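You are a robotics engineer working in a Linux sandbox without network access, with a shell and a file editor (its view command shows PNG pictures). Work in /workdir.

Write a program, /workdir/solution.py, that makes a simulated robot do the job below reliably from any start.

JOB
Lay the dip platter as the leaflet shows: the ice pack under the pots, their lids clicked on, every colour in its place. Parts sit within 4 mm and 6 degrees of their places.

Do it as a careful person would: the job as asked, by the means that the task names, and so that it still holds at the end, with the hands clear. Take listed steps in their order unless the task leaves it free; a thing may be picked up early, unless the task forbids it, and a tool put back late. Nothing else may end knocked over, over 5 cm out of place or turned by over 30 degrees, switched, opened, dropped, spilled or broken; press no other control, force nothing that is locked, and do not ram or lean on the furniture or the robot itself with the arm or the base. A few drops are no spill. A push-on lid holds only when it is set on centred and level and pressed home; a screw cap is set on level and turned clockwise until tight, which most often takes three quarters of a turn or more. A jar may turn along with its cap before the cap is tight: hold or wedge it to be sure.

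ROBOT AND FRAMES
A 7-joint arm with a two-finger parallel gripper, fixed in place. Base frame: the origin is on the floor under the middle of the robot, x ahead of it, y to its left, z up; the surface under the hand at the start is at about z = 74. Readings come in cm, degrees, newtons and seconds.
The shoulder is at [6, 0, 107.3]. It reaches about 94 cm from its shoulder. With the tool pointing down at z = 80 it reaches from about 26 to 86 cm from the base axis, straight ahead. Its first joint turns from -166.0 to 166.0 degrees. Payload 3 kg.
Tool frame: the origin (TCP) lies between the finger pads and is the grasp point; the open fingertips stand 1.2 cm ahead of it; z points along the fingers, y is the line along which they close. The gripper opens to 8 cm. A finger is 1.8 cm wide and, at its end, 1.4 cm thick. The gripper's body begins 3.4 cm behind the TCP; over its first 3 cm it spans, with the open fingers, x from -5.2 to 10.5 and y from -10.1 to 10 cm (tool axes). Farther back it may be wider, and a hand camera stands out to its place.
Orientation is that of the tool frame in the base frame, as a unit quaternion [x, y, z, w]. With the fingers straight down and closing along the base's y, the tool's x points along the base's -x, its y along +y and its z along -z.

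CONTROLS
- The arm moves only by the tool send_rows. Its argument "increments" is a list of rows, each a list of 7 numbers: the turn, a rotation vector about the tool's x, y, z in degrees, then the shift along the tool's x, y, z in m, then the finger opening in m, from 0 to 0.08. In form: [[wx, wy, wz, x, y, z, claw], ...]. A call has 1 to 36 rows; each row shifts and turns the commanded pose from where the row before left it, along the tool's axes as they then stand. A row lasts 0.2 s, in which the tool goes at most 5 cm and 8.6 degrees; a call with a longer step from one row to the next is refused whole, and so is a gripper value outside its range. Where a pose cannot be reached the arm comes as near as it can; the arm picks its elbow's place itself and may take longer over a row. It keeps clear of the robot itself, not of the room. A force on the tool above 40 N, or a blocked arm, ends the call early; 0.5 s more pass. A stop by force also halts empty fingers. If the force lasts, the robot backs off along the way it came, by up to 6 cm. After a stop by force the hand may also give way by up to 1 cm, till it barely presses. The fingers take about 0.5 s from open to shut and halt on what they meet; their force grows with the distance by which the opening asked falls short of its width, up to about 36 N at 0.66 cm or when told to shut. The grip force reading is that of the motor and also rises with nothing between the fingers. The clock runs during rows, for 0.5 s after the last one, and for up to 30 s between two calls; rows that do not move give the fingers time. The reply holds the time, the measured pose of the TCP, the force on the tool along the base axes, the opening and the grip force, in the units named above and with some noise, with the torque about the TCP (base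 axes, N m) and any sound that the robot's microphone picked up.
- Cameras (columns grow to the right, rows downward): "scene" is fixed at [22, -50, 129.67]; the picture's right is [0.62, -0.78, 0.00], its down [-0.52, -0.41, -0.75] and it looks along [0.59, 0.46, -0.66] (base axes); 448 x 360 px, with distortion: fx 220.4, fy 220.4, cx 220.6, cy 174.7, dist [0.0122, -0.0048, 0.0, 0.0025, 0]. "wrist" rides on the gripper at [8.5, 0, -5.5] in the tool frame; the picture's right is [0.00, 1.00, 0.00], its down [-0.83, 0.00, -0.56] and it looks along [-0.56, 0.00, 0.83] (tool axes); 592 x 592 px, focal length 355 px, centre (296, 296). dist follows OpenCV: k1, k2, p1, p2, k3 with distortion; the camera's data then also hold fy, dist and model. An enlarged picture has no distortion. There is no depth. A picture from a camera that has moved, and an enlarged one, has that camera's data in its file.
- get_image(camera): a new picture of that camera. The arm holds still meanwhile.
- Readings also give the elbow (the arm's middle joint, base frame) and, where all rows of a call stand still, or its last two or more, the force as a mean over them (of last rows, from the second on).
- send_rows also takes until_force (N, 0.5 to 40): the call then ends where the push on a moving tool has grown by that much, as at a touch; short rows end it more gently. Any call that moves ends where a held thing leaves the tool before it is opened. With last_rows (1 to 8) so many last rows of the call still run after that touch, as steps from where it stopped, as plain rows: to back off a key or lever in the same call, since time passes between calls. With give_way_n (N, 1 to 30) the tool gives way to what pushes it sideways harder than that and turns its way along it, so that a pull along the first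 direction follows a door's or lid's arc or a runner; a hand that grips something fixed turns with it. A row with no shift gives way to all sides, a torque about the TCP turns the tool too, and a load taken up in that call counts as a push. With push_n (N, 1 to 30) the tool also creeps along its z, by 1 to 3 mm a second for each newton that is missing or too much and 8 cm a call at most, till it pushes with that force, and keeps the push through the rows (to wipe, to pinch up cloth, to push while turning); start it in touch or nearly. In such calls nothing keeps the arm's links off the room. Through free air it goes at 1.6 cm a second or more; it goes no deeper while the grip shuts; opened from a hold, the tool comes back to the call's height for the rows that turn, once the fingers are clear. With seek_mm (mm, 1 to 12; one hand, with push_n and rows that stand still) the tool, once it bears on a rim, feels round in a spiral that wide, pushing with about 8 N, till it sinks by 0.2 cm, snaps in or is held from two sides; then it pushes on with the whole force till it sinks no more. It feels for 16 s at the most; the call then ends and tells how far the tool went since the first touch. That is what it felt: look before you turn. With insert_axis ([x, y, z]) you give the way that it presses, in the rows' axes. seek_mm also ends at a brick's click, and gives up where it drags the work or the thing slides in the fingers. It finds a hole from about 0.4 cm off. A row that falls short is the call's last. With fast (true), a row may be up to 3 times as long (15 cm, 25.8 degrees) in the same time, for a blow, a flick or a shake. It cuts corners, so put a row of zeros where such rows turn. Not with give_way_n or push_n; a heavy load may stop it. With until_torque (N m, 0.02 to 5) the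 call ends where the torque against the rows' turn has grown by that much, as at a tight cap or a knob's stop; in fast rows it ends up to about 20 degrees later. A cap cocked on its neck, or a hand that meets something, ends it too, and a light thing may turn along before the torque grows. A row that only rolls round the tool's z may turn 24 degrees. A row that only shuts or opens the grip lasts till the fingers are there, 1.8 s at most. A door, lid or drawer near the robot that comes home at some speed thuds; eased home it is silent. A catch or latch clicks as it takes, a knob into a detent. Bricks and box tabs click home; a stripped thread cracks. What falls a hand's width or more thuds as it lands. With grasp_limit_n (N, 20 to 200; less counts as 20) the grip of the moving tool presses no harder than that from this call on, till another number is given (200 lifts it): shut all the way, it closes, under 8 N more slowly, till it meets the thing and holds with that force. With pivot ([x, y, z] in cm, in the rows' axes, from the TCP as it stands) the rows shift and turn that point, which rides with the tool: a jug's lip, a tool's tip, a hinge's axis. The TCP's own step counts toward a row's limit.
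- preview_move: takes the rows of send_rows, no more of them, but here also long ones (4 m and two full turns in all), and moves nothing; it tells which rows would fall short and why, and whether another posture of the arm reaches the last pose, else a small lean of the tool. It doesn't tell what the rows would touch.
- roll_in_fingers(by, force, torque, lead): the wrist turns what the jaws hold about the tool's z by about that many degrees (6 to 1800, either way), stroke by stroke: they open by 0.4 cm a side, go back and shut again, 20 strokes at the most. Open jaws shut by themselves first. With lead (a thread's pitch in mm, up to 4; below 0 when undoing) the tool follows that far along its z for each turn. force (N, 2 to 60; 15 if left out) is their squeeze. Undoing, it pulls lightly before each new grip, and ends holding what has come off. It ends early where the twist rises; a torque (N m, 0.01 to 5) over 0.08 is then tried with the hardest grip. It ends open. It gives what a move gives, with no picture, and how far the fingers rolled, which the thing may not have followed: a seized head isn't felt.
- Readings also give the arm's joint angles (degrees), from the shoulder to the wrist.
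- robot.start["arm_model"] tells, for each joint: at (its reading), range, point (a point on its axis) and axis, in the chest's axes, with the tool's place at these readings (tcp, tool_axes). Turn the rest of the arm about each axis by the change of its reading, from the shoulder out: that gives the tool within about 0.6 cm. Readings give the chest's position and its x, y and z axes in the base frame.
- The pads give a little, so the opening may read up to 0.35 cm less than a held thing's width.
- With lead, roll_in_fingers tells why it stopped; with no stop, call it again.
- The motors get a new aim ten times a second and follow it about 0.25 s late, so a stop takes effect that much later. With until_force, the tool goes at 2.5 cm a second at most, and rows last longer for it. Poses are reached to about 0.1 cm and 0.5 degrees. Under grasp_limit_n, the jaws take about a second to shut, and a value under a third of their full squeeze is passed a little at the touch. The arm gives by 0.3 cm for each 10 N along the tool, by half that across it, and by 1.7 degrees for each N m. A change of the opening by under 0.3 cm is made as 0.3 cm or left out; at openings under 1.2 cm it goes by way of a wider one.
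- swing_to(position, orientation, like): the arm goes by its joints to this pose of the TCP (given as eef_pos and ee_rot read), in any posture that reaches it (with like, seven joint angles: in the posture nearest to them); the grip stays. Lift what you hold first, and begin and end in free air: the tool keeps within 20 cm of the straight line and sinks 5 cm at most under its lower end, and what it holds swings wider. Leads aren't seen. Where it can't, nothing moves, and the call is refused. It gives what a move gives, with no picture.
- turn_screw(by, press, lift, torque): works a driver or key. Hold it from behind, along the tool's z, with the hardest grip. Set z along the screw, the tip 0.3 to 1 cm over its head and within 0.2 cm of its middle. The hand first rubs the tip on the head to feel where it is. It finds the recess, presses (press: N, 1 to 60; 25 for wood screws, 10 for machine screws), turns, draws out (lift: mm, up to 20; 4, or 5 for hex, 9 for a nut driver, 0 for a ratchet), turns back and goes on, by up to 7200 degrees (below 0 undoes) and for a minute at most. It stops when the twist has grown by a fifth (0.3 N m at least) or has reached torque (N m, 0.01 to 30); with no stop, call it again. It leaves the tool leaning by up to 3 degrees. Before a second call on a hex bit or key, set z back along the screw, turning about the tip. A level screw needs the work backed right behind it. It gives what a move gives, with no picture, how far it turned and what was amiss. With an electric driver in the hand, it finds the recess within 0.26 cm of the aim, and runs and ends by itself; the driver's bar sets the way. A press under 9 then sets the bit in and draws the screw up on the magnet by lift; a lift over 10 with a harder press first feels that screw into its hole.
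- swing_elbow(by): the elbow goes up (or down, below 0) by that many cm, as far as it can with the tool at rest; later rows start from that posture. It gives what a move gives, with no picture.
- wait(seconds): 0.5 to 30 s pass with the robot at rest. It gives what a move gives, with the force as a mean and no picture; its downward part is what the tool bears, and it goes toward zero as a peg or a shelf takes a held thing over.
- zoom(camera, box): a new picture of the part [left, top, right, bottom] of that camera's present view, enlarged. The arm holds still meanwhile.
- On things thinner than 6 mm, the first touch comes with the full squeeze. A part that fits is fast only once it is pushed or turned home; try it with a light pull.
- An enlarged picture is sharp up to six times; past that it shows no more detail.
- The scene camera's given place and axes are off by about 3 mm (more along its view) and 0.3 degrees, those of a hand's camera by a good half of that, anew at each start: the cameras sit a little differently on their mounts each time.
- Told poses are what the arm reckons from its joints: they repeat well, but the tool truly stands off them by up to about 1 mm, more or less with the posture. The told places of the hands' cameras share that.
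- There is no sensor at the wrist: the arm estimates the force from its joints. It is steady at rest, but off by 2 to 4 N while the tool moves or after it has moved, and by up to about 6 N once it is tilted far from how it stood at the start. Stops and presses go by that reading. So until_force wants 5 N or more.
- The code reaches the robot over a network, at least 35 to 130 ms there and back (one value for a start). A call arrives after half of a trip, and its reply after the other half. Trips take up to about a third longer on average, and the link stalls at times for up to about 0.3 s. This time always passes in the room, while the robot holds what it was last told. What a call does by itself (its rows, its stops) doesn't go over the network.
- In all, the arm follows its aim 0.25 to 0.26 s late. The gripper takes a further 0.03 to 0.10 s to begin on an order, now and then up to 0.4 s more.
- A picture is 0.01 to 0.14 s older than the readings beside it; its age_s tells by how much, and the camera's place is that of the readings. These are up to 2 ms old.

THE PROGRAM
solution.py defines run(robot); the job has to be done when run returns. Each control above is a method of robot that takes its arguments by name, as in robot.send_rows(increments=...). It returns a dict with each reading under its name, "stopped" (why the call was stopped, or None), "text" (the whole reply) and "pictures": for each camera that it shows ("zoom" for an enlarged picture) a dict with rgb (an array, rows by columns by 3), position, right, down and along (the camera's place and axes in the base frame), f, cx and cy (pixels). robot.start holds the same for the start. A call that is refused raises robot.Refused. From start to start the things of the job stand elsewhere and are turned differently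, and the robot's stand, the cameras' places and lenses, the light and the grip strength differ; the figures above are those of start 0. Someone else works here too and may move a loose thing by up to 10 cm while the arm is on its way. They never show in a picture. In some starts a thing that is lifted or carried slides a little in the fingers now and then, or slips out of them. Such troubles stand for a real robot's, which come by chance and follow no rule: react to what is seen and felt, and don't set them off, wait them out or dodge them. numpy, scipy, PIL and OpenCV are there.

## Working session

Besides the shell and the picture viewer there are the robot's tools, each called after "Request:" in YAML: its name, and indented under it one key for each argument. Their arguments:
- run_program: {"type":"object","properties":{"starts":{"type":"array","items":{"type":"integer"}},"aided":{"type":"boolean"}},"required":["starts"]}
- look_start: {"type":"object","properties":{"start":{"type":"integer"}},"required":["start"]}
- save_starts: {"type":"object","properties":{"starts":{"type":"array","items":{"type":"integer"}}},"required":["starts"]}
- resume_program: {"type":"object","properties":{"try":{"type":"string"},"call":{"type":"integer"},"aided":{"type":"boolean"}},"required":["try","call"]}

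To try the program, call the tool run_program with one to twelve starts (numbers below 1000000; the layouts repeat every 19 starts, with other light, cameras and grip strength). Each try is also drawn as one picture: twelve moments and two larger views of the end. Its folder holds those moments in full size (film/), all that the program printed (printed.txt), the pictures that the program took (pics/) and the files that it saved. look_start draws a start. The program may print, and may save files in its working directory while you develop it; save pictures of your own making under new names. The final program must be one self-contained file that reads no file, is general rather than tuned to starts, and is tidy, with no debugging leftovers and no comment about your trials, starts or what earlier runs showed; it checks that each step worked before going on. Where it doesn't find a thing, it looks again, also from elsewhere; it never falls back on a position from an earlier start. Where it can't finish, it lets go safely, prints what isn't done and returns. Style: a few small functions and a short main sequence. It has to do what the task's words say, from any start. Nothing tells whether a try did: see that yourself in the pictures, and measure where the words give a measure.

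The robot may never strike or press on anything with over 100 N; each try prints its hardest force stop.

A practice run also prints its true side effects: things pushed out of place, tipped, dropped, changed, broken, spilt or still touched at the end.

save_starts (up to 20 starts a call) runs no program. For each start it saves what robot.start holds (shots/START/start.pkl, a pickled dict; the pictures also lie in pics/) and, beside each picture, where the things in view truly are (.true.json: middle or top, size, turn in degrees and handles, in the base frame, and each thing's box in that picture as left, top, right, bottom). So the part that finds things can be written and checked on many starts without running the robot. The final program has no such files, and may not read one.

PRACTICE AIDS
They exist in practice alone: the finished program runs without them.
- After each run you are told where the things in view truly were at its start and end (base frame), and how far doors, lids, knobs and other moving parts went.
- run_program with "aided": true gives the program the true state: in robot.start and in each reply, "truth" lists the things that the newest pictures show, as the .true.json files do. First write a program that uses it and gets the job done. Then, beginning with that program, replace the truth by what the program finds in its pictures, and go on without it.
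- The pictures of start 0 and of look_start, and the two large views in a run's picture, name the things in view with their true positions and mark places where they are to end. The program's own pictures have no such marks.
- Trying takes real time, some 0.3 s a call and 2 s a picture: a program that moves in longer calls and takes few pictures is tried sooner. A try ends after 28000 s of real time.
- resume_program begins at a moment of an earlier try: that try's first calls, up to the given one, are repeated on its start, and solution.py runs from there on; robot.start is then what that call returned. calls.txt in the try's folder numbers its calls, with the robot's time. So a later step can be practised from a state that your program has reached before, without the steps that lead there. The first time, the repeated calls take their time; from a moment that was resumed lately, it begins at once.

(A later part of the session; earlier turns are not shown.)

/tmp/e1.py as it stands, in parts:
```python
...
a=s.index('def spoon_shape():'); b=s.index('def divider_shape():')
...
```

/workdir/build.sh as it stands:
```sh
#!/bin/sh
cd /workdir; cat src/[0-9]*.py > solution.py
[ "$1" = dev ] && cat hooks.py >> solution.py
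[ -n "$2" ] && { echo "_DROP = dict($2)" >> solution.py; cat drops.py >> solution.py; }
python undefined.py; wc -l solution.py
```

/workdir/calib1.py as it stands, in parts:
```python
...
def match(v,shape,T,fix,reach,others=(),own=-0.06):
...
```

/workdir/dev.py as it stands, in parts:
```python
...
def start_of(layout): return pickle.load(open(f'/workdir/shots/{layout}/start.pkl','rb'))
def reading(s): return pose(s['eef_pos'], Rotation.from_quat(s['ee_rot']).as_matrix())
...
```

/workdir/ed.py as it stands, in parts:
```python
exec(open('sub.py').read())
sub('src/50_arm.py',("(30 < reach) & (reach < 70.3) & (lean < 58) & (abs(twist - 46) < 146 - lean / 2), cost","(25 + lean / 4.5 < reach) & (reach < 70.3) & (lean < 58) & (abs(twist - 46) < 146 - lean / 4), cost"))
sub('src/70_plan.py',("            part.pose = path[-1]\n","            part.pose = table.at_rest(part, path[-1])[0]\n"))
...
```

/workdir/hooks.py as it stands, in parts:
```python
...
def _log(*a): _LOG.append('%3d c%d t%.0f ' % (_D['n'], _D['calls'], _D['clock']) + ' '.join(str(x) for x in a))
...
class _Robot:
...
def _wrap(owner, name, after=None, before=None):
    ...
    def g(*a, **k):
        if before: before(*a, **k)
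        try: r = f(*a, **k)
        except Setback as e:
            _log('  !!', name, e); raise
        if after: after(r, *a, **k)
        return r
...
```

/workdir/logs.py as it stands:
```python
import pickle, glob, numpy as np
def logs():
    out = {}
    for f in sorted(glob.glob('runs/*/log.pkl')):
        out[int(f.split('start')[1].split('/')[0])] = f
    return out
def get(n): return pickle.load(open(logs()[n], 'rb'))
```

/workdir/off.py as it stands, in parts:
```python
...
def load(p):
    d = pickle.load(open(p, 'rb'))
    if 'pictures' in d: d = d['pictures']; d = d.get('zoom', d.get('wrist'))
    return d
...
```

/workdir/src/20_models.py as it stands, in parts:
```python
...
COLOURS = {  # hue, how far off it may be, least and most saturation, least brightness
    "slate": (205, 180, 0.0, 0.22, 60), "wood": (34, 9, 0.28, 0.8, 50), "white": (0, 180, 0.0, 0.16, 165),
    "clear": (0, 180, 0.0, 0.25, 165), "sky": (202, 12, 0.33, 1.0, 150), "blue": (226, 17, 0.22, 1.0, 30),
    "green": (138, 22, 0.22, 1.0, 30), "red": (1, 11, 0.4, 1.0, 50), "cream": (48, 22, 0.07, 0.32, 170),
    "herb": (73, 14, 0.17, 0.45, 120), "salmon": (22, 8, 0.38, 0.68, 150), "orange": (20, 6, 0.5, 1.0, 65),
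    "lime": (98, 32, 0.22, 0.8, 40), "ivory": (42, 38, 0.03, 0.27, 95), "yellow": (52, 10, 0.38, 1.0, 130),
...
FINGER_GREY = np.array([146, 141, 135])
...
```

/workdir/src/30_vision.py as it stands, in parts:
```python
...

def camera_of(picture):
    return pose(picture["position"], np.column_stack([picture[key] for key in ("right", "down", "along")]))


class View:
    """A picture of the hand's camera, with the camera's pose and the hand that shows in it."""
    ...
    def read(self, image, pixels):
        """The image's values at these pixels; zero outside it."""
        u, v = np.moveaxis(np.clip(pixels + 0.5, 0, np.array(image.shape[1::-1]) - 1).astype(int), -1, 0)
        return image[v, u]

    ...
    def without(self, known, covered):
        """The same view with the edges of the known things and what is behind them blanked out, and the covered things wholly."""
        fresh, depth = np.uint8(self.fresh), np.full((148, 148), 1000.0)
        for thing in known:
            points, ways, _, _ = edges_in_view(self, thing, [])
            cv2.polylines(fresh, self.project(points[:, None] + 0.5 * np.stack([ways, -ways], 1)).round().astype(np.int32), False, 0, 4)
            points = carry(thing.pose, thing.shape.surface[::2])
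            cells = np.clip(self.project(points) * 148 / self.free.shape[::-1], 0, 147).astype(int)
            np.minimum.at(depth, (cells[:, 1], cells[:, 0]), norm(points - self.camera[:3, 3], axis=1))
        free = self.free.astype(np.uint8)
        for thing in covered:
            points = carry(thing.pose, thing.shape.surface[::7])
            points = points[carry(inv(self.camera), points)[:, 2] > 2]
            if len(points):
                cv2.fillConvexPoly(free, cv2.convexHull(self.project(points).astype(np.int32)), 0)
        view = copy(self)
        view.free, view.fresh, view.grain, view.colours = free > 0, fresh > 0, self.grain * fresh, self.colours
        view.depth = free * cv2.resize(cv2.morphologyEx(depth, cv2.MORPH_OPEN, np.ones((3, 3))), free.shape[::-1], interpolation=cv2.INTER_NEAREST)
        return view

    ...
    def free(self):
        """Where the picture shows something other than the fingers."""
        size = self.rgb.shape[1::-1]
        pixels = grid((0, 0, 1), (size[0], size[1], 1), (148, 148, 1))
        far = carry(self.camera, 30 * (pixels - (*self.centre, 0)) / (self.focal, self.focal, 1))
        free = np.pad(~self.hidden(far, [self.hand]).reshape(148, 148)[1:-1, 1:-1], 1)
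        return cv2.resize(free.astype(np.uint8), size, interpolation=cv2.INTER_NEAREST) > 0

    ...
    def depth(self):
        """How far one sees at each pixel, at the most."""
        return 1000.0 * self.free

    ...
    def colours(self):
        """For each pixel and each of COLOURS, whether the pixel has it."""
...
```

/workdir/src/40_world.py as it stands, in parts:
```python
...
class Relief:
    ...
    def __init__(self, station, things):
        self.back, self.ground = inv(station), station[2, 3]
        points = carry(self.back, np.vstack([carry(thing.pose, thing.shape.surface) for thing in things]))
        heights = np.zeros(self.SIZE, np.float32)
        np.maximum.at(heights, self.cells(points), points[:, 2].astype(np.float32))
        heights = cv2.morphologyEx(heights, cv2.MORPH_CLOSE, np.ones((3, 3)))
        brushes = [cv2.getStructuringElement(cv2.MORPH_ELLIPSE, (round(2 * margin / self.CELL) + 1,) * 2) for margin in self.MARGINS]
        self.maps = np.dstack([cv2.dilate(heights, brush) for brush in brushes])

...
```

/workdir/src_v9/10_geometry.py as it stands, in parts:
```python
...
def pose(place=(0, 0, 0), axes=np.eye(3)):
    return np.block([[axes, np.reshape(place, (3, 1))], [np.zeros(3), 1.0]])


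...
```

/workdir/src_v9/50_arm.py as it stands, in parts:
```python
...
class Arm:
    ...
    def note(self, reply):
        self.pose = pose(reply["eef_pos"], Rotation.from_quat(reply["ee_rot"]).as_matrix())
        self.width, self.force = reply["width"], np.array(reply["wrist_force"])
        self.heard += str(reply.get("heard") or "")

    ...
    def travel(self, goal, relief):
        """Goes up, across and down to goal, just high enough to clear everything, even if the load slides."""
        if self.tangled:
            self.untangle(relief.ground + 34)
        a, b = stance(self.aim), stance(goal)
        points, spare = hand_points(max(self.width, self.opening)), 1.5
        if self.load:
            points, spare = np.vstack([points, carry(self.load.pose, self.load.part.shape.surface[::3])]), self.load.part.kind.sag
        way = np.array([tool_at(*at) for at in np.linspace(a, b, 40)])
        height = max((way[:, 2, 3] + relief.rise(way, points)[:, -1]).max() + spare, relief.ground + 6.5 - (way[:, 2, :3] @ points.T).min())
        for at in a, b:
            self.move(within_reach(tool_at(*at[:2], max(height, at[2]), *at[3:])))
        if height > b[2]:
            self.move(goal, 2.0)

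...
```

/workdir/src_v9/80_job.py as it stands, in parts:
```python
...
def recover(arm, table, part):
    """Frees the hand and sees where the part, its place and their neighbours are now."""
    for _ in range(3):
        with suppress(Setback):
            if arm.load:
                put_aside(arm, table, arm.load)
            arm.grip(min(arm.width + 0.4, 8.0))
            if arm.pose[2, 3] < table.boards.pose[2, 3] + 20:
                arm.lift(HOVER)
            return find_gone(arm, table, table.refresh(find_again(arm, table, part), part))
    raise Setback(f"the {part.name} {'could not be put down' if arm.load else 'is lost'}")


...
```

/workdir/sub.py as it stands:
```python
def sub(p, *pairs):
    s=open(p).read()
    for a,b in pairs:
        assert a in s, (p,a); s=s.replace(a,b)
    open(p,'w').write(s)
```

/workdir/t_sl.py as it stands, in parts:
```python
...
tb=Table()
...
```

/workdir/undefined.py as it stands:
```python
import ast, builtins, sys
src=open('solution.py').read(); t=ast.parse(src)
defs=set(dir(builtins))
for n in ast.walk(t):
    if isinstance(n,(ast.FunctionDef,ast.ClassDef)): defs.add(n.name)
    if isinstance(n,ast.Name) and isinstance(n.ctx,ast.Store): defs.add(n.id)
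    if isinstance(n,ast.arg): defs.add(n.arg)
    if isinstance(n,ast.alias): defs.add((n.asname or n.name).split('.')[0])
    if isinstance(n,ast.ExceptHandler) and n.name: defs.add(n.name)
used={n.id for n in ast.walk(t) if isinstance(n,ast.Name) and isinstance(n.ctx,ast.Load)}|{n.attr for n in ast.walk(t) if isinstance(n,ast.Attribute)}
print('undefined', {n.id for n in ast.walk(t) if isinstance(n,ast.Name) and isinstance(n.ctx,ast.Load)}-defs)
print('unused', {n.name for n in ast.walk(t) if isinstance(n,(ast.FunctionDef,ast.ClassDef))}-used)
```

```bash
cd /workdir && d=038_start116; grep -n -B6 -A6 "hover_over the arm fell" runs/$d/log.txt | cut -c1-200; ls runs/$d | grep -v pkl; grep -c . runs/$d/calls.txt; sed -n 1,3p runs/$d/calls.txt | cut -c1-200
```

```text
233- 84 c501 t854   go_in 0 dz -0.08
234- 85 c505 t859 confirm spoon True [0.47, 0.47, 0.47, 0.53, 0.53, 0.52, 0.56, 0.51] [5.18 4.63 2.58] ERR [ 0.06 -0.02  0.03] yaw -0.1 tilt 1/0 off 0.17 0.5
235- 85 c505 t859   base True q 0.86 vis 0.30 [5.13 0.24 4.  ] ERR [0.03 0.04 0.05] yaw -0.2 tilt 0/0
236- 85 c505 t859 CHECK spoon off 0.04 0.5
237- 85 c505 t859 RECOVERED 1
238- 85 c505 t859 plan spoon  pick [90.  0. -0.] put [90. -0. -0.] open 1.9
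239: 85 c507 t870   !! hover_over the arm fell short
240- 85 c507 t870 recover
241- 85 c513 t877   !! recover the spoon is lost
242- 85 c513 t877 FAILED the spoon is lost
243- 85 c513 t877 plan divider  pick [90.  0. -0.] put [-0.  0. -0.] open 1.4
244- 86 c519 t888 confirm divider True [0.94, 0.89, 0.94, 0.92] [-11.67  24.11   0.8 ] ERR [0.04 0.01 0.05] yaw 0.2 tilt 0/0 
245- 86 c519 t888 plan divider  pick [90. -0. -0.] put [-0.  0. -0.] open 1.4
calls.txt
film
film.png
log.txt
pics
printed.txt
solution.py
738
1 2.2 s send_rows
2 4.9 s send_rows
3 6.0 s wait
```

```bash
cd /workdir && d=038_start116; sed -n 503,521p runs/$d/calls.txt | cut -c1-300; cat dev.py | head -60; python - <<'E'
import pickle,numpy as np
np.set_printoptions(precision=2,suppress=True)
for n in 85,86:
    v=pickle.load(open(f'/workdir/runs/038_start116/v{n:03d}.pkl','rb'))
    print(v['pic']['position'], v['poses'][0][:3], v['poses'][11][:3,3], v['poses'][12][:3,3])
E
```

```text
503 857.8 s send_rows
504 859.0 s wait
505 859.1 s get_image
506 866.0 s send_rows
507 870.0 s send_rows
508 871.4 s send_rows
509 872.8 s send_rows
510 873.6 s send_rows
511 874.8 s send_rows
512 875.6 s send_rows
513 876.9 s send_rows
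514 879.2 s send_rows
515 880.2 s send_rows
516 886.1 s send_rows
517 887.3 s send_rows
518 888.4 s wait
519 888.5 s get_image
520 891.1 s send_rows
521 892.1 s send_rows
import glob, pickle, json, time, sys, os
for f in sorted(glob.glob('/workdir/src/[0-9]*.py')): exec(compile(open(f).read(), f, 'exec'))
from PIL import Image
from logs import get
np.set_printoptions(precision=2, suppress=True, linewidth=170)
CAM = pose((8.5,0,-5.5), np.array([[0,1,0],[-0.8267,0,-0.5626],[-0.5626,0,0.8267]]).T)
def overlay(view, things, others=(), scale=2):
    im = cv2.resize(np.clip(view.rgb,0,255).astype(np.uint8), None, fx=scale, fy=scale, interpolation=cv2.INTER_CUBIC)
    for t in things:
        eye = carry(inv(t.pose), view.camera[:3,3]); p, w, ok, _ = t.shape.outline(eye)
        ok &= ~t.shape.hides(eye, p, -0.05); P = carry(t.pose, p[ok])
        P = P[~view.hidden(P, [o for o in list(things)+list(others) if o is not t] + [view.hand]*(t.name!='fingers'))]
        for a in view.project(P):
            if abs(a).max() < 3000: cv2.circle(im, tuple(np.round(((a+.5)*scale-.5)*16).astype(int)), 20, (255,0,255), -1, cv2.LINE_AA, 4)
    return im
def sheet(ims, cols=2, out='view/m.png'):
    h, w = ims[0].shape[:2]; W = np.zeros((h*((len(ims)+cols-1)//cols), w*cols, 3), np.uint8)
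    for i, im in enumerate(ims): W[i//cols*h:i//cols*h+h, i%cols*w:i%cols*w+w] = im
    Image.fromarray(W).save(out)
def truth(layout):
    T = []
    for f in ('scene', 'wrist'):
        for t in json.load(open(f'/workdir/shots/{layout}/pics/000_{f}.true.json'))['things']:
            if not any(t['name']==u['name'] and t['centre']==u['centre'] for u in T): T.append(t)
    return T
def start_of(layout): return pickle.load(open(f'/workdir/shots/{layout}/start.pkl','rb'))
def reading(s): return pose(s['eef_pos'], Rotation.from_quat(s['ee_rot']).as_matrix())
def tpose(t): return flat(t['centre'][0], t['centre'][1], t['foot_top_z'][0], t['yaw']+90)
def load_v(run, n):
    d = pickle.load(open(glob.glob(f'/workdir/runs/{run}*')[0] + '/v%03d.pkl' % n, 'rb')); pic = dict(d['pic'], rgb=cv2.imdecode(d['jpg'], 1))
    cam = camera_of(pic); v = View(pic, cam @ d['fix'], cam @ inv(d['mount']), d['width'], d['gain']); tb = Table()
    for t, p, (b, pl) in zip(tb.things, d['poses'], d['places']):
        t.pose, t.place = p, pl; t.base = None if b is None else tb.things[b]
    return v, tb, d
def crop(v, point, half, size=400, im=None, scale=1):
    c = v.project(np.array(point, float)); im = np.clip(v.rgb, 0, 255).astype(np.uint8) if im is None else im
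    k = size / (2 * half); M = np.array([[k / scale, 0, size / 2 - k * c[0]], [0, k / scale, size / 2 - k * c[1]]])
    return cv2.warpAffine(im, M, (size, size), flags=cv2.INTER_CUBIC)
[73.35  6.38 98.3 ] [[ 1.    0.   -0.   68.21]
 [-0.    1.    0.   10.4 ]
 [ 0.   -0.    1.   74.05]] [73.34 14.91 76.63] [ 76.13 -31.63  74.77]
[56.86 25.98 89.43] [[ 1.    0.   -0.   68.21]
 [-0.    1.    0.   10.4 ]
 [ 0.   -0.    1.   74.05]] [73.39 15.03 76.63] [ 76.13 -31.63  74.77]
```

```bash
cd /workdir && cp -r src src_v10 && cat > solution.py <<'E'
def run(robot):
    s = robot.start
    print({k: s[k] for k in s if k not in ('pictures', 'truth', 'arm_model', 'text')})
    print(s['text'][:900])
    r = robot.preview_move(increments=[[0,0,0,0,0,-0.07,0.04]])
    print(r['text'][:900])
E
python - <<'E'
import pickle
s=pickle.load(open('/workdir/shots/300/start.pkl','rb'))
print(s['arm_model'])
E
```

```text
{'at': [37.74, -18.42, 0.15, 138.13, 0.06, 60.29, 37.82], 'range': [[-164.0, 164.0], [-99.0, 99.0], [-164.0, 164.0], [6.0, 174.0], [-164.0, 164.0], [-33.0, 179.0], [-209.0, 119.0]], 'point': [[6.0, 0.0, 0.0], [6.0, 0.0, 0.0], [-1.9, -6.11, 29.98], [4.28, -1.31, 32.59], [33.84, 21.68, 20.72], [33.84, 21.68, 20.72], [40.78, 27.08, 10.02]], 'axis': [[0.0, 0.0, 1.0], [-0.6121, 0.7908, 0.0], [-0.2499, -0.1934, 0.9488], [-0.614, 0.7893, -0.0008], [0.6858, 0.533, -0.4956], [-0.6137, 0.7896, 0.0], [0.0, 0.0001, -1.0]], 'slides': [False, False, False, False, False, False, False], 'tcp': [40.79, 27.08, 0.02], 'tool_axes': [[-1.0, -0.0006, 0.0], [-0.0006, 1.0, 0.0001], [0.0, 0.0001, -1.0]]}
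```

Request:
resume_program:
  try: "038_start116"
  call: 507

```text
start 116: the program ran to its end; ended at 870 s after 1 calls; force stops 0; side effects: none; picture: runs/040_start116/film.png
truly, at the start (base frame, cm): bamboo platter middle [68.1, 10.5, 76.4], turned -90.0 degrees; ice pack middle [66.7, 41.0, 75.7], turned -90.0 degrees; pot holder middle [75.5, 41.0, 77.2], turned -90.0 degrees; blue dip pot middle [75.9, -10.0, 77.4], turned -90.0 degrees; green dip pot middle [75.9, -17.5, 77.4], turned -90.0 degrees; red dip pot middle [75.9, -25.0, 77.4], turned -90.0 degrees; dip spoon middle [76.1, -31.5, 80.4], turned -90.0 degrees; dip spoon middle [68.6, -31.5, 80.4], turned -90.0 degrees; white divider middle [60.5, 47.5, 76.2], turned -90.0 degrees; white divider middle [60.5, 34.5, 76.2], turned -90.0 degrees; white divider middle [56.5, 47.5, 76.2], turned -90.0 degrees; white divider middle [56.5, 34.5, 76.2], turned -90.0 degrees; carrot bundle middle [49.4, -29.8, 75.7], turned -168.0 degrees; cucumber bundle middle [58.9, -32.9, 76.5], turned 6.0 degrees; red pepper bundle middle [58.7, -14.5, 76.5], turned -90.0 degrees; white radish bundle middle [58.7, -9.0, 76.5], turned -90.0 degrees
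truly, at the end (base frame, cm): bamboo platter middle [68.1, 10.5, 76.4], turned -90.0 degrees; pot holder middle [73.3, 10.6, 79.4], turned -90.0 degrees; blue dip pot middle [73.4, 10.5, 79.2], turned -81.0 degrees; green dip pot middle [73.3, 19.2, 79.2], turned -85.0 degrees; red dip pot middle [73.5, 1.7, 79.2], turned 56.0 degrees; dip spoon middle [76.1, -31.5, 80.4], turned -90.0 degrees; dip spoon middle [73.3, 15.1, 82.2], turned -90.0 degrees; white divider middle [60.5, 34.5, 76.2], turned -90.0 degrees; white divider middle [56.5, 47.5, 76.2], turned -90.0 degrees; white divider middle [56.5, 34.5, 76.2], turned -90.0 degrees; carrot bundle middle [49.4, -29.8, 75.7], turned -168.0 degrees; cucumber bundle middle [58.9, -32.9, 76.5], turned 6.0 degrees; red pepper bundle middle [58.7, -14.5, 76.6], turned -90.0 degrees; white radish bundle middle [58.7, -9.0, 76.6], turned -90.0 degrees; baby corn bundle middle [58.0, -22.8, 76.6], turned -114.0 degrees; clear pot lid middle [73.4, 10.5, 81.7], turned -79.0 degrees
{'stopped': None, 'clock': 870.0, 'eef_pos': [76.03, -28.87, 90.13], 'ee_rot': [0.709, -0.706, -0.001, -0.001], 'wrist_force': [0.7, -0.4, 0.0], 'moment': [0.05, 0.11, -0.12], 'width': 3.99, 'finger_force': 0.2, 'joint angles': [-163.8, -86.7, 89.5, 64.6, 87.3, 92.0, -138.6], 'elbow': [38.6, 0.91, 109.19], 'out of reach, approached as far as the arm can': 'row 17 (row 17: joint 1 at its end (1 is at the shoulder); short by 1.3 cm and 0.0 degrees)', "joints allow a turn about the tool's z of": [250.0, -70.0], 'chest position': [-0.03, 0.0, 107.3], 'chest axes': [[1.0, 0.0002, 0.0], [-0.0002, 1.0, 0.0], [0.0, 0.0, 1.0]]}
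clock: 870.0
eef_pos: [76.03, -28.87, 90.13]
ee_rot: [0.709, -0.706, -0.001, -0.001]
wrist_force: [0.7, -0.4, 0.0]
moment: [0.05, 0.11, -0.12]
width: 3.99
finger_force: 0.2
joint angles: [-163.8, -86.7, 89.5, 64.6, 87.3, 92.0, -138.6]
elbow: [38.6, 0.91, 109.19]
out of reach, approached as far as the arm can: row 17 (row 17: joint 1 at its end (1 is at the shoulder); short by 1.3 cm and 0.0 degrees)
joints allow a turn about the tool's z of: [250.0, -70.0]
chest position: [-0.03, 0.0, 107.3]
chest axes: [[1.0, 0.0002, 0.0], [-0.0002, 1.0, 0.0], [0.0, 0.0, 1.0]]
would fall short: row 1 (row 1: joint 1 at its end (1 is at the shoulder); short by 5.2 cm and 0.0 degrees; another posture of the arm reaches the last pose)
```

```bash
cd /workdir && python - <<'E'
exec(open('sub.py').read())
sub('src/50_arm.py',
('''        self.width, self.force = reply["width"], np.array(reply["wrist_force"])
''','''        self.width, self.force, self.joints = reply["width"], np.array(reply["wrist_force"]), reply["joint angles"]
'''),
('''        if self.tangled:
            self.untangle''','''        if self.tangled or not self.load and abs(self.joints[0]) > 115:
            self.untangle'''))
sub('src/80_job.py',
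('''            if arm.pose[2, 3] < table.boards.pose[2, 3] + 20:''','''            if arm.pose[2, 3] < table.boards.pose[2, 3] + 20 and not arm.tangled:'''))
E
cat >> hooks.py <<'E'
_wrap(Arm, 'untangle', lambda r, a, h: _log('  untangled', a.joints), lambda a, h: (_log('UNTANGLE', a.tangled, a.joints), print('untangle', a.tangled, a.joints)))
_wrap(Arm, 'travel', lambda r, a, *k: abs(a.joints[2]) > 45 and _log('  joints', a.joints))
E
cat t_first.py; cat t_bd.py; ls shots | tr '\n' ' '
```

```text
# replay the first survey of stored runs and compare with the truth
import sys; sys.argv.append('x'); exec(open('t_lost.py').read())
for run in sys.argv[1:-1]:
    t0=time.time(); L=[load_v(run,n) for n in (2,4,5,6,7,8,9)]; vs=[l[0] for l in L]; T=sum((l[2]['truth'] for l in L),[]); tb=Table(); tb.boards.pose=load_v(run,10)[1].boards.pose; out=[]; sc=[]
    for t in tb.things[1:]:
        J.clear()
        if not tb.search(t,vs): out.append('MISSING %s %s'%(t.name,J)); continue
        sc.append(max(J[-2:]))
        c=[u for u in T if TN.get(u['name'],u['name'].replace(' dip',''))==t.name]
        if c:
            mid=carry(t.pose,(0,0,H.get(t.name,5.2 if 'pot' in t.name else 3.45)/2)); e=min(norm(mid-u['centre']) for u in c)
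            if e>0.5: out.append('%s %.2f %s'%(t.name,e,J))
    print(run,'%.0fs'%(time.time()-t0),' '.join('%d'%(100*s) for s in sc),out,flush=True)
from dev import *
_j=judged; J=[]
def judged(*a):
    r=_j(*a); J.append(r); return r
seen=set(); out=[]; k=0
for r in sorted(glob.glob('runs/0[1-3]*'),reverse=True):
    run=os.path.basename(r); st=int(run.split('start')[1])
    if st in seen or not os.path.exists(r+'/v010.pkl'): continue
    seen.add(st); k+=1
    if k%2!=int(sys.argv[1]): continue
    try: D=[load_v(run,n)[2] for n in (1,2,3)]; tb=load_v(run,10)[1]
    except Exception: continue
    true=tb.boards.pose if st!=111 else flat(68.1,15.5,74)
    arm=Arm.__new__(Arm); arm.mount,arm.camera_fix,arm.gain,arm.width=D[0]['mount'],pose(),1.0,8.0
    pics=[dict(d['pic'],rgb=cv2.imdecode(d['jpg'],1)) for d in D]; calibrate(arm,pics); views=[arm.view_of(p) for p in pics]
    guesses=strewn(flat(z=74),(15,-70),(90,80),200000); J.clear()
    at,sure=best_pose(tb.boards,guesses[dot(guesses[:, :2, 0], guesses[:, :2, 3]) > 42],views,[])
    out.append('%d:%.2f/%.2f%s'%(st,sure,max([s for a,s in J if gap(a,true)[0]>2]+[0]),' BAD' if gap(at,true)[0]>1 else ''))
    if k<3: print(true[:2,0]@true[:2,3])
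    out[-1]+='' if true[:2,0]@true[:2,3]>55 else ' NEAR%.0f'%(true[:2,0]@true[:2,3])
print(' '.join(out))
0 1 10 11 12 13 14 15 16 17 18 2 3 300 301 302 303 304 305 306 307 308 309 310 311 312 313 314 315 316 317 318 319 4 5 6 7 8 9 
```

Request:
save_starts:
  starts: [320,321,322,323,324,325,326,327,328,329,330,331,332,333,334,335,336,337,338,339]

```text
shots/320: start.pkl, pics/000_scene.true.json, pics/000_wrist.true.json
shots/321: start.pkl, pics/000_scene.true.json, pics/000_wrist.true.json
shots/322: start.pkl, pics/000_scene.true.json, pics/000_wrist.true.json
shots/323: start.pkl, pics/000_scene.true.json, pics/000_wrist.true.json
shots/324: start.pkl, pics/000_scene.true.json, pics/000_wrist.true.json
shots/325: start.pkl, pics/000_scene.true.json, pics/000_wrist.true.json
shots/326: start.pkl, pics/000_scene.true.json, pics/000_wrist.true.json
shots/327: start.pkl, pics/000_scene.true.json, pics/000_wrist.true.json
shots/328: start.pkl, pics/000_scene.true.json, pics/000_wrist.true.json
shots/329: start.pkl, pics/000_scene.true.json, pics/000_wrist.true.json
shots/330: start.pkl, pics/000_scene.true.json, pics/000_wrist.true.json
shots/331: start.pkl, pics/000_scene.true.json, pics/000_wrist.true.json
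shots/332: start.pkl, pics/000_scene.true.json, pics/000_wrist.true.json
shots/333: start.pkl, pics/000_scene.true.json, pics/000_wrist.true.json
shots/334: start.pkl, pics/000_scene.true.json, pics/000_wrist.true.json
shots/335: start.pkl, pics/000_scene.true.json, pics/000_wrist.true.json
shots/336: start.pkl, pics/000_scene.true.json, pics/000_wrist.true.json
shots/337: start.pkl, pics/000_scene.true.json, pics/000_wrist.true.json
shots/338: start.pkl, pics/000_scene.true.json, pics/000_wrist.true.json
shots/339: start.pkl, pics/000_scene.true.json, pics/000_wrist.true.json
```

Request:
save_starts:
  starts: [340,341,342,343,344,345,346,347,348,349,350,351,352,353,354,355,356,357,358,359]

```text
shots/340: start.pkl, pics/000_scene.true.json, pics/000_wrist.true.json
shots/341: start.pkl, pics/000_scene.true.json, pics/000_wrist.true.json
shots/342: start.pkl, pics/000_scene.true.json, pics/000_wrist.true.json
shots/343: start.pkl, pics/000_scene.true.json, pics/000_wrist.true.json
shots/344: start.pkl, pics/000_scene.true.json, pics/000_wrist.true.json
shots/345: start.pkl, pics/000_scene.true.json, pics/000_wrist.true.json
shots/346: start.pkl, pics/000_scene.true.json, pics/000_wrist.true.json
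shots/347: start.pkl, pics/000_scene.true.json, pics/000_wrist.true.json
shots/348: start.pkl, pics/000_scene.true.json, pics/000_wrist.true.json
shots/349: start.pkl, pics/000_scene.true.json, pics/000_wrist.true.json
shots/350: start.pkl, pics/000_scene.true.json, pics/000_wrist.true.json
shots/351: start.pkl, pics/000_scene.true.json, pics/000_wrist.true.json
shots/352: start.pkl, pics/000_scene.true.json, pics/000_wrist.true.json
shots/353: start.pkl, pics/000_scene.true.json, pics/000_wrist.true.json
shots/354: start.pkl, pics/000_scene.true.json, pics/000_wrist.true.json
shots/355: start.pkl, pics/000_scene.true.json, pics/000_wrist.true.json
shots/356: start.pkl, pics/000_scene.true.json, pics/000_wrist.true.json
shots/357: start.pkl, pics/000_scene.true.json, pics/000_wrist.true.json
shots/358: start.pkl, pics/000_scene.true.json, pics/000_wrist.true.json
shots/359: start.pkl, pics/000_scene.true.json, pics/000_wrist.true.json
```

```bash
cd /workdir && grep -n "joints\|tangled" src/*.py && cat > t_light.py <<'E'
from dev import *
rows=[]
for n in list(range(19))+list(range(300,360)):
    s=start_of(n); pic=s['pictures']['wrist']; cam=camera_of(pic)
    v=View(pic,cam,reading(s),8.0)
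    m=~v.free[-120:]; f=np.median(v.rgb[-120:][m],0); g=FINGER_GREY/f
    raw=pic['rgb'].astype(np.float32).mean(2); res=raw-cv2.medianBlur(raw,5)
    noise=1.48*np.median(abs(raw-cv2.GaussianBlur(raw,(0,0),1.5)))
    a=abs(cv2.Sobel(cv2.GaussianBlur(raw,(0,0),0.7),-1,1,0)); b=abs(cv2.Sobel(cv2.GaussianBlur(raw,(0,0),2.5),-1,1,0))
    sharp=np.percentile(a,99.7)/np.percentile(b,99.7)
    rows.append((n,g.mean(),g[0]/g[2],g[1]*2/(g[0]+g[2]),noise,sharp,(pic['rgb'].max(2)>=254).mean(),pic['f']))
R=np.array(rows)
for k,name in enumerate(['gain','r/b','g','noise','sharp','clip','f'],1):
    o=np.argsort(R[:,k]); print(name,'med %.2f'%np.median(R[:,k]),[(int(R[i,0]),round(R[i,k],2)) for i in o[:4]],[(int(R[i,0]),round(R[i,k],2)) for i in o[-4:]])
E
python t_light.py | sed 's/np.float64//g'
```

```text
src/50_arm.py:56:        self.camera_fix, self.gain, self.tangled = pose(), 1.0, False
src/50_arm.py:60:        self.width, self.force, self.joints = reply["width"], np.array(reply["wrist_force"]), reply["joint angles"]
src/50_arm.py:86:            self.aim, self.tangled = self.pose, True
src/50_arm.py:122:        self.aim, self.tangled = self.pose, False
src/50_arm.py:126:        if self.tangled or not self.load and abs(self.joints[0]) > 115:
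src/80_job.py:340:            if arm.pose[2, 3] < table.boards.pose[2, 3] + 20 and not arm.tangled:
gain med 0.98 [(331, (0.75)), (13, (0.75)), (308, (0.77)), (312, (0.79))] [(329, (1.23)), (332, (1.24)), (326, (1.25)), (0, (1.29))]
r/b med 0.99 [(326, (0.82)), (358, (0.84)), (315, (0.85)), (10, (0.87))] [(307, (1.14)), (343, (1.15)), (340, (1.2)), (347, (1.2))]
g med 1.00 [(18, (0.97)), (339, (0.97)), (302, (0.98)), (328, (0.98))] [(308, (1.03)), (305, (1.03)), (354, (1.04)), (6, (1.05))]
noise med 1.68 [(331, (0.8)), (324, (0.97)), (341, (1.11)), (10, (1.12))] [(321, (2.75)), (309, (2.82)), (317, (2.83)), (354, (3.24))]
sharp med 2.40 [(331, (1.78)), (312, (1.82)), (335, (1.98)), (4, (2.0))] [(13, (2.8)), (358, (2.87)), (304, (2.88)), (353, (2.91))]
clip med 0.02 [(4, (0.0)), (8, (0.0)), (343, (0.0)), (338, (0.0))] [(301, (0.16)), (331, (0.17)), (356, (0.19)), (302, (0.2))]
f med 355.00 [(0, (355.0)), (1, (355.0)), (2, (355.0)), (3, (355.0))] [(356, (355.0)), (357, (355.0)), (358, (355.0)), (359, (355.0))]
```

```bash
cd /workdir && ./build.sh dev "limit=3000" && cat > ends.py <<'E'
# min scores of the first survey and notable events of a batch
import sys,glob,re
for d in sorted(glob.glob('runs/%s_*'%sys.argv[1])):
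    L=open(d+'/log.txt').read().split('\n'); sc=[]
    for l in L:
        m=re.match(r' *(\d+) \S+ \S+ search (.*?) (True|False) \[(.*?)\]',l)
        if m and int(m[1])<=9: sc.append((max(eval('['+m[4]+']')[-2:]),m[2],m[3]))
    print(d[5:],sorted(sc)[:2],'|',open(d+'/printed.txt').read().strip().replace('\n',' / ')[:300], 'joints',sum('joints' in l for l in L))
E
```

```text
undefined set()
unused {'__init__', '__getattr__'}
1828 solution.py
```

Request:
run_program:
  starts: [331,308,312,329,332,326,358,315,340,347,354,302]
  aided: true

```text
start 331: the simulator could not run this start; take another

start 308: the simulator could not run this start; take another

start 312: the simulator could not run this start; take another

start 329: the simulator could not run this start; take another

start 332: the simulator could not run this start; take another

start 326: the simulator could not run this start; take another

start 358: the simulator could not run this start; take another

start 315: the simulator could not run this start; take another

start 340: the program ran to its end; ended at 1481 s after 841 calls; force stops 0; side effects: none; picture: runs/043_start340/film.png
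truly, at the start (base frame, cm): bamboo platter middle [68.1, 15.5, 76.4], turned -90.0 degrees; ice pack middle [66.7, 46.0, 75.7], turned -90.0 degrees; pot holder middle [75.5, 46.0, 77.2], turned -90.0 degrees; blue dip pot middle [75.9, -5.0, 77.4], turned -90.0 degrees; green dip pot middle [79.7, -15.3, 77.4], turned -161.0 degrees; red dip pot middle [82.1, -22.5, 77.0], turned 164.0 degrees; dip spoon middle [76.1, -26.5, 80.4], turned -90.0 degrees; dip spoon middle [68.6, -26.5, 80.4], turned -90.0 degrees; white divider middle [60.5, 52.5, 76.2], turned -90.0 degrees; white divider middle [60.5, 39.5, 76.2], turned -90.0 degrees; white divider middle [56.5, 52.5, 76.2], turned -90.0 degrees; white divider middle [56.5, 39.5, 76.2], turned -90.0 degrees; carrot bundle middle [58.7, -15.0, 76.5], turned -90.0 degrees; cucumber bundle middle [36.1, -14.3, 75.7], turned 64.0 degrees; red pepper bundle middle [58.7, -9.5, 76.5], turned -90.0 degrees; white radish bundle middle [58.7, -4.0, 76.5], turned -90.0 degrees
truly, at the end (base frame, cm): bamboo platter middle [68.1, 15.5, 76.4], turned -90.0 degrees; ice pack middle [73.3, 15.6, 75.7], turned -90.0 degrees; pot holder middle [73.3, 15.5, 79.4], turned -90.0 degrees; blue dip pot middle [73.4, 15.4, 79.2], turned -77.0 degrees; green dip pot middle [73.4, 24.4, 79.2], turned -143.0 degrees; red dip pot middle [73.3, 6.8, 79.2], turned -123.0 degrees; dip spoon middle [73.3, 11.2, 82.2], turned -90.0 degrees; dip spoon middle [73.3, 19.9, 82.2], turned -90.0 degrees; white divider middle [63.5, 23.5, 76.2], turned -180.0 degrees; white divider middle [63.4, 18.2, 76.2], turned 180.0 degrees; white divider middle [63.4, 7.6, 76.2], turned 180.0 degrees; white divider middle [63.5, 12.9, 76.2], turned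 -180.0 degrees; carrot bundle middle [63.5, 26.1, 76.5], turned -90.0 degrees; cucumber bundle middle [63.6, 20.8, 76.5], turned 90.0 degrees; red pepper bundle middle [63.4, 15.7, 76.5], turned -90.0 degrees; white radish bundle middle [63.5, 10.3, 76.6], turned -90.0 degrees
ice pack: it slipped out of the fingers
ice pack: it slipped out of the fingers
divider: it does not go in
The platter is laid.
pics 139 calls 841 real 2327

start 347: the simulator could not run this start; take another

start 354: the simulator could not run this start; take another

start 302: the simulator could not run this start; take another
```

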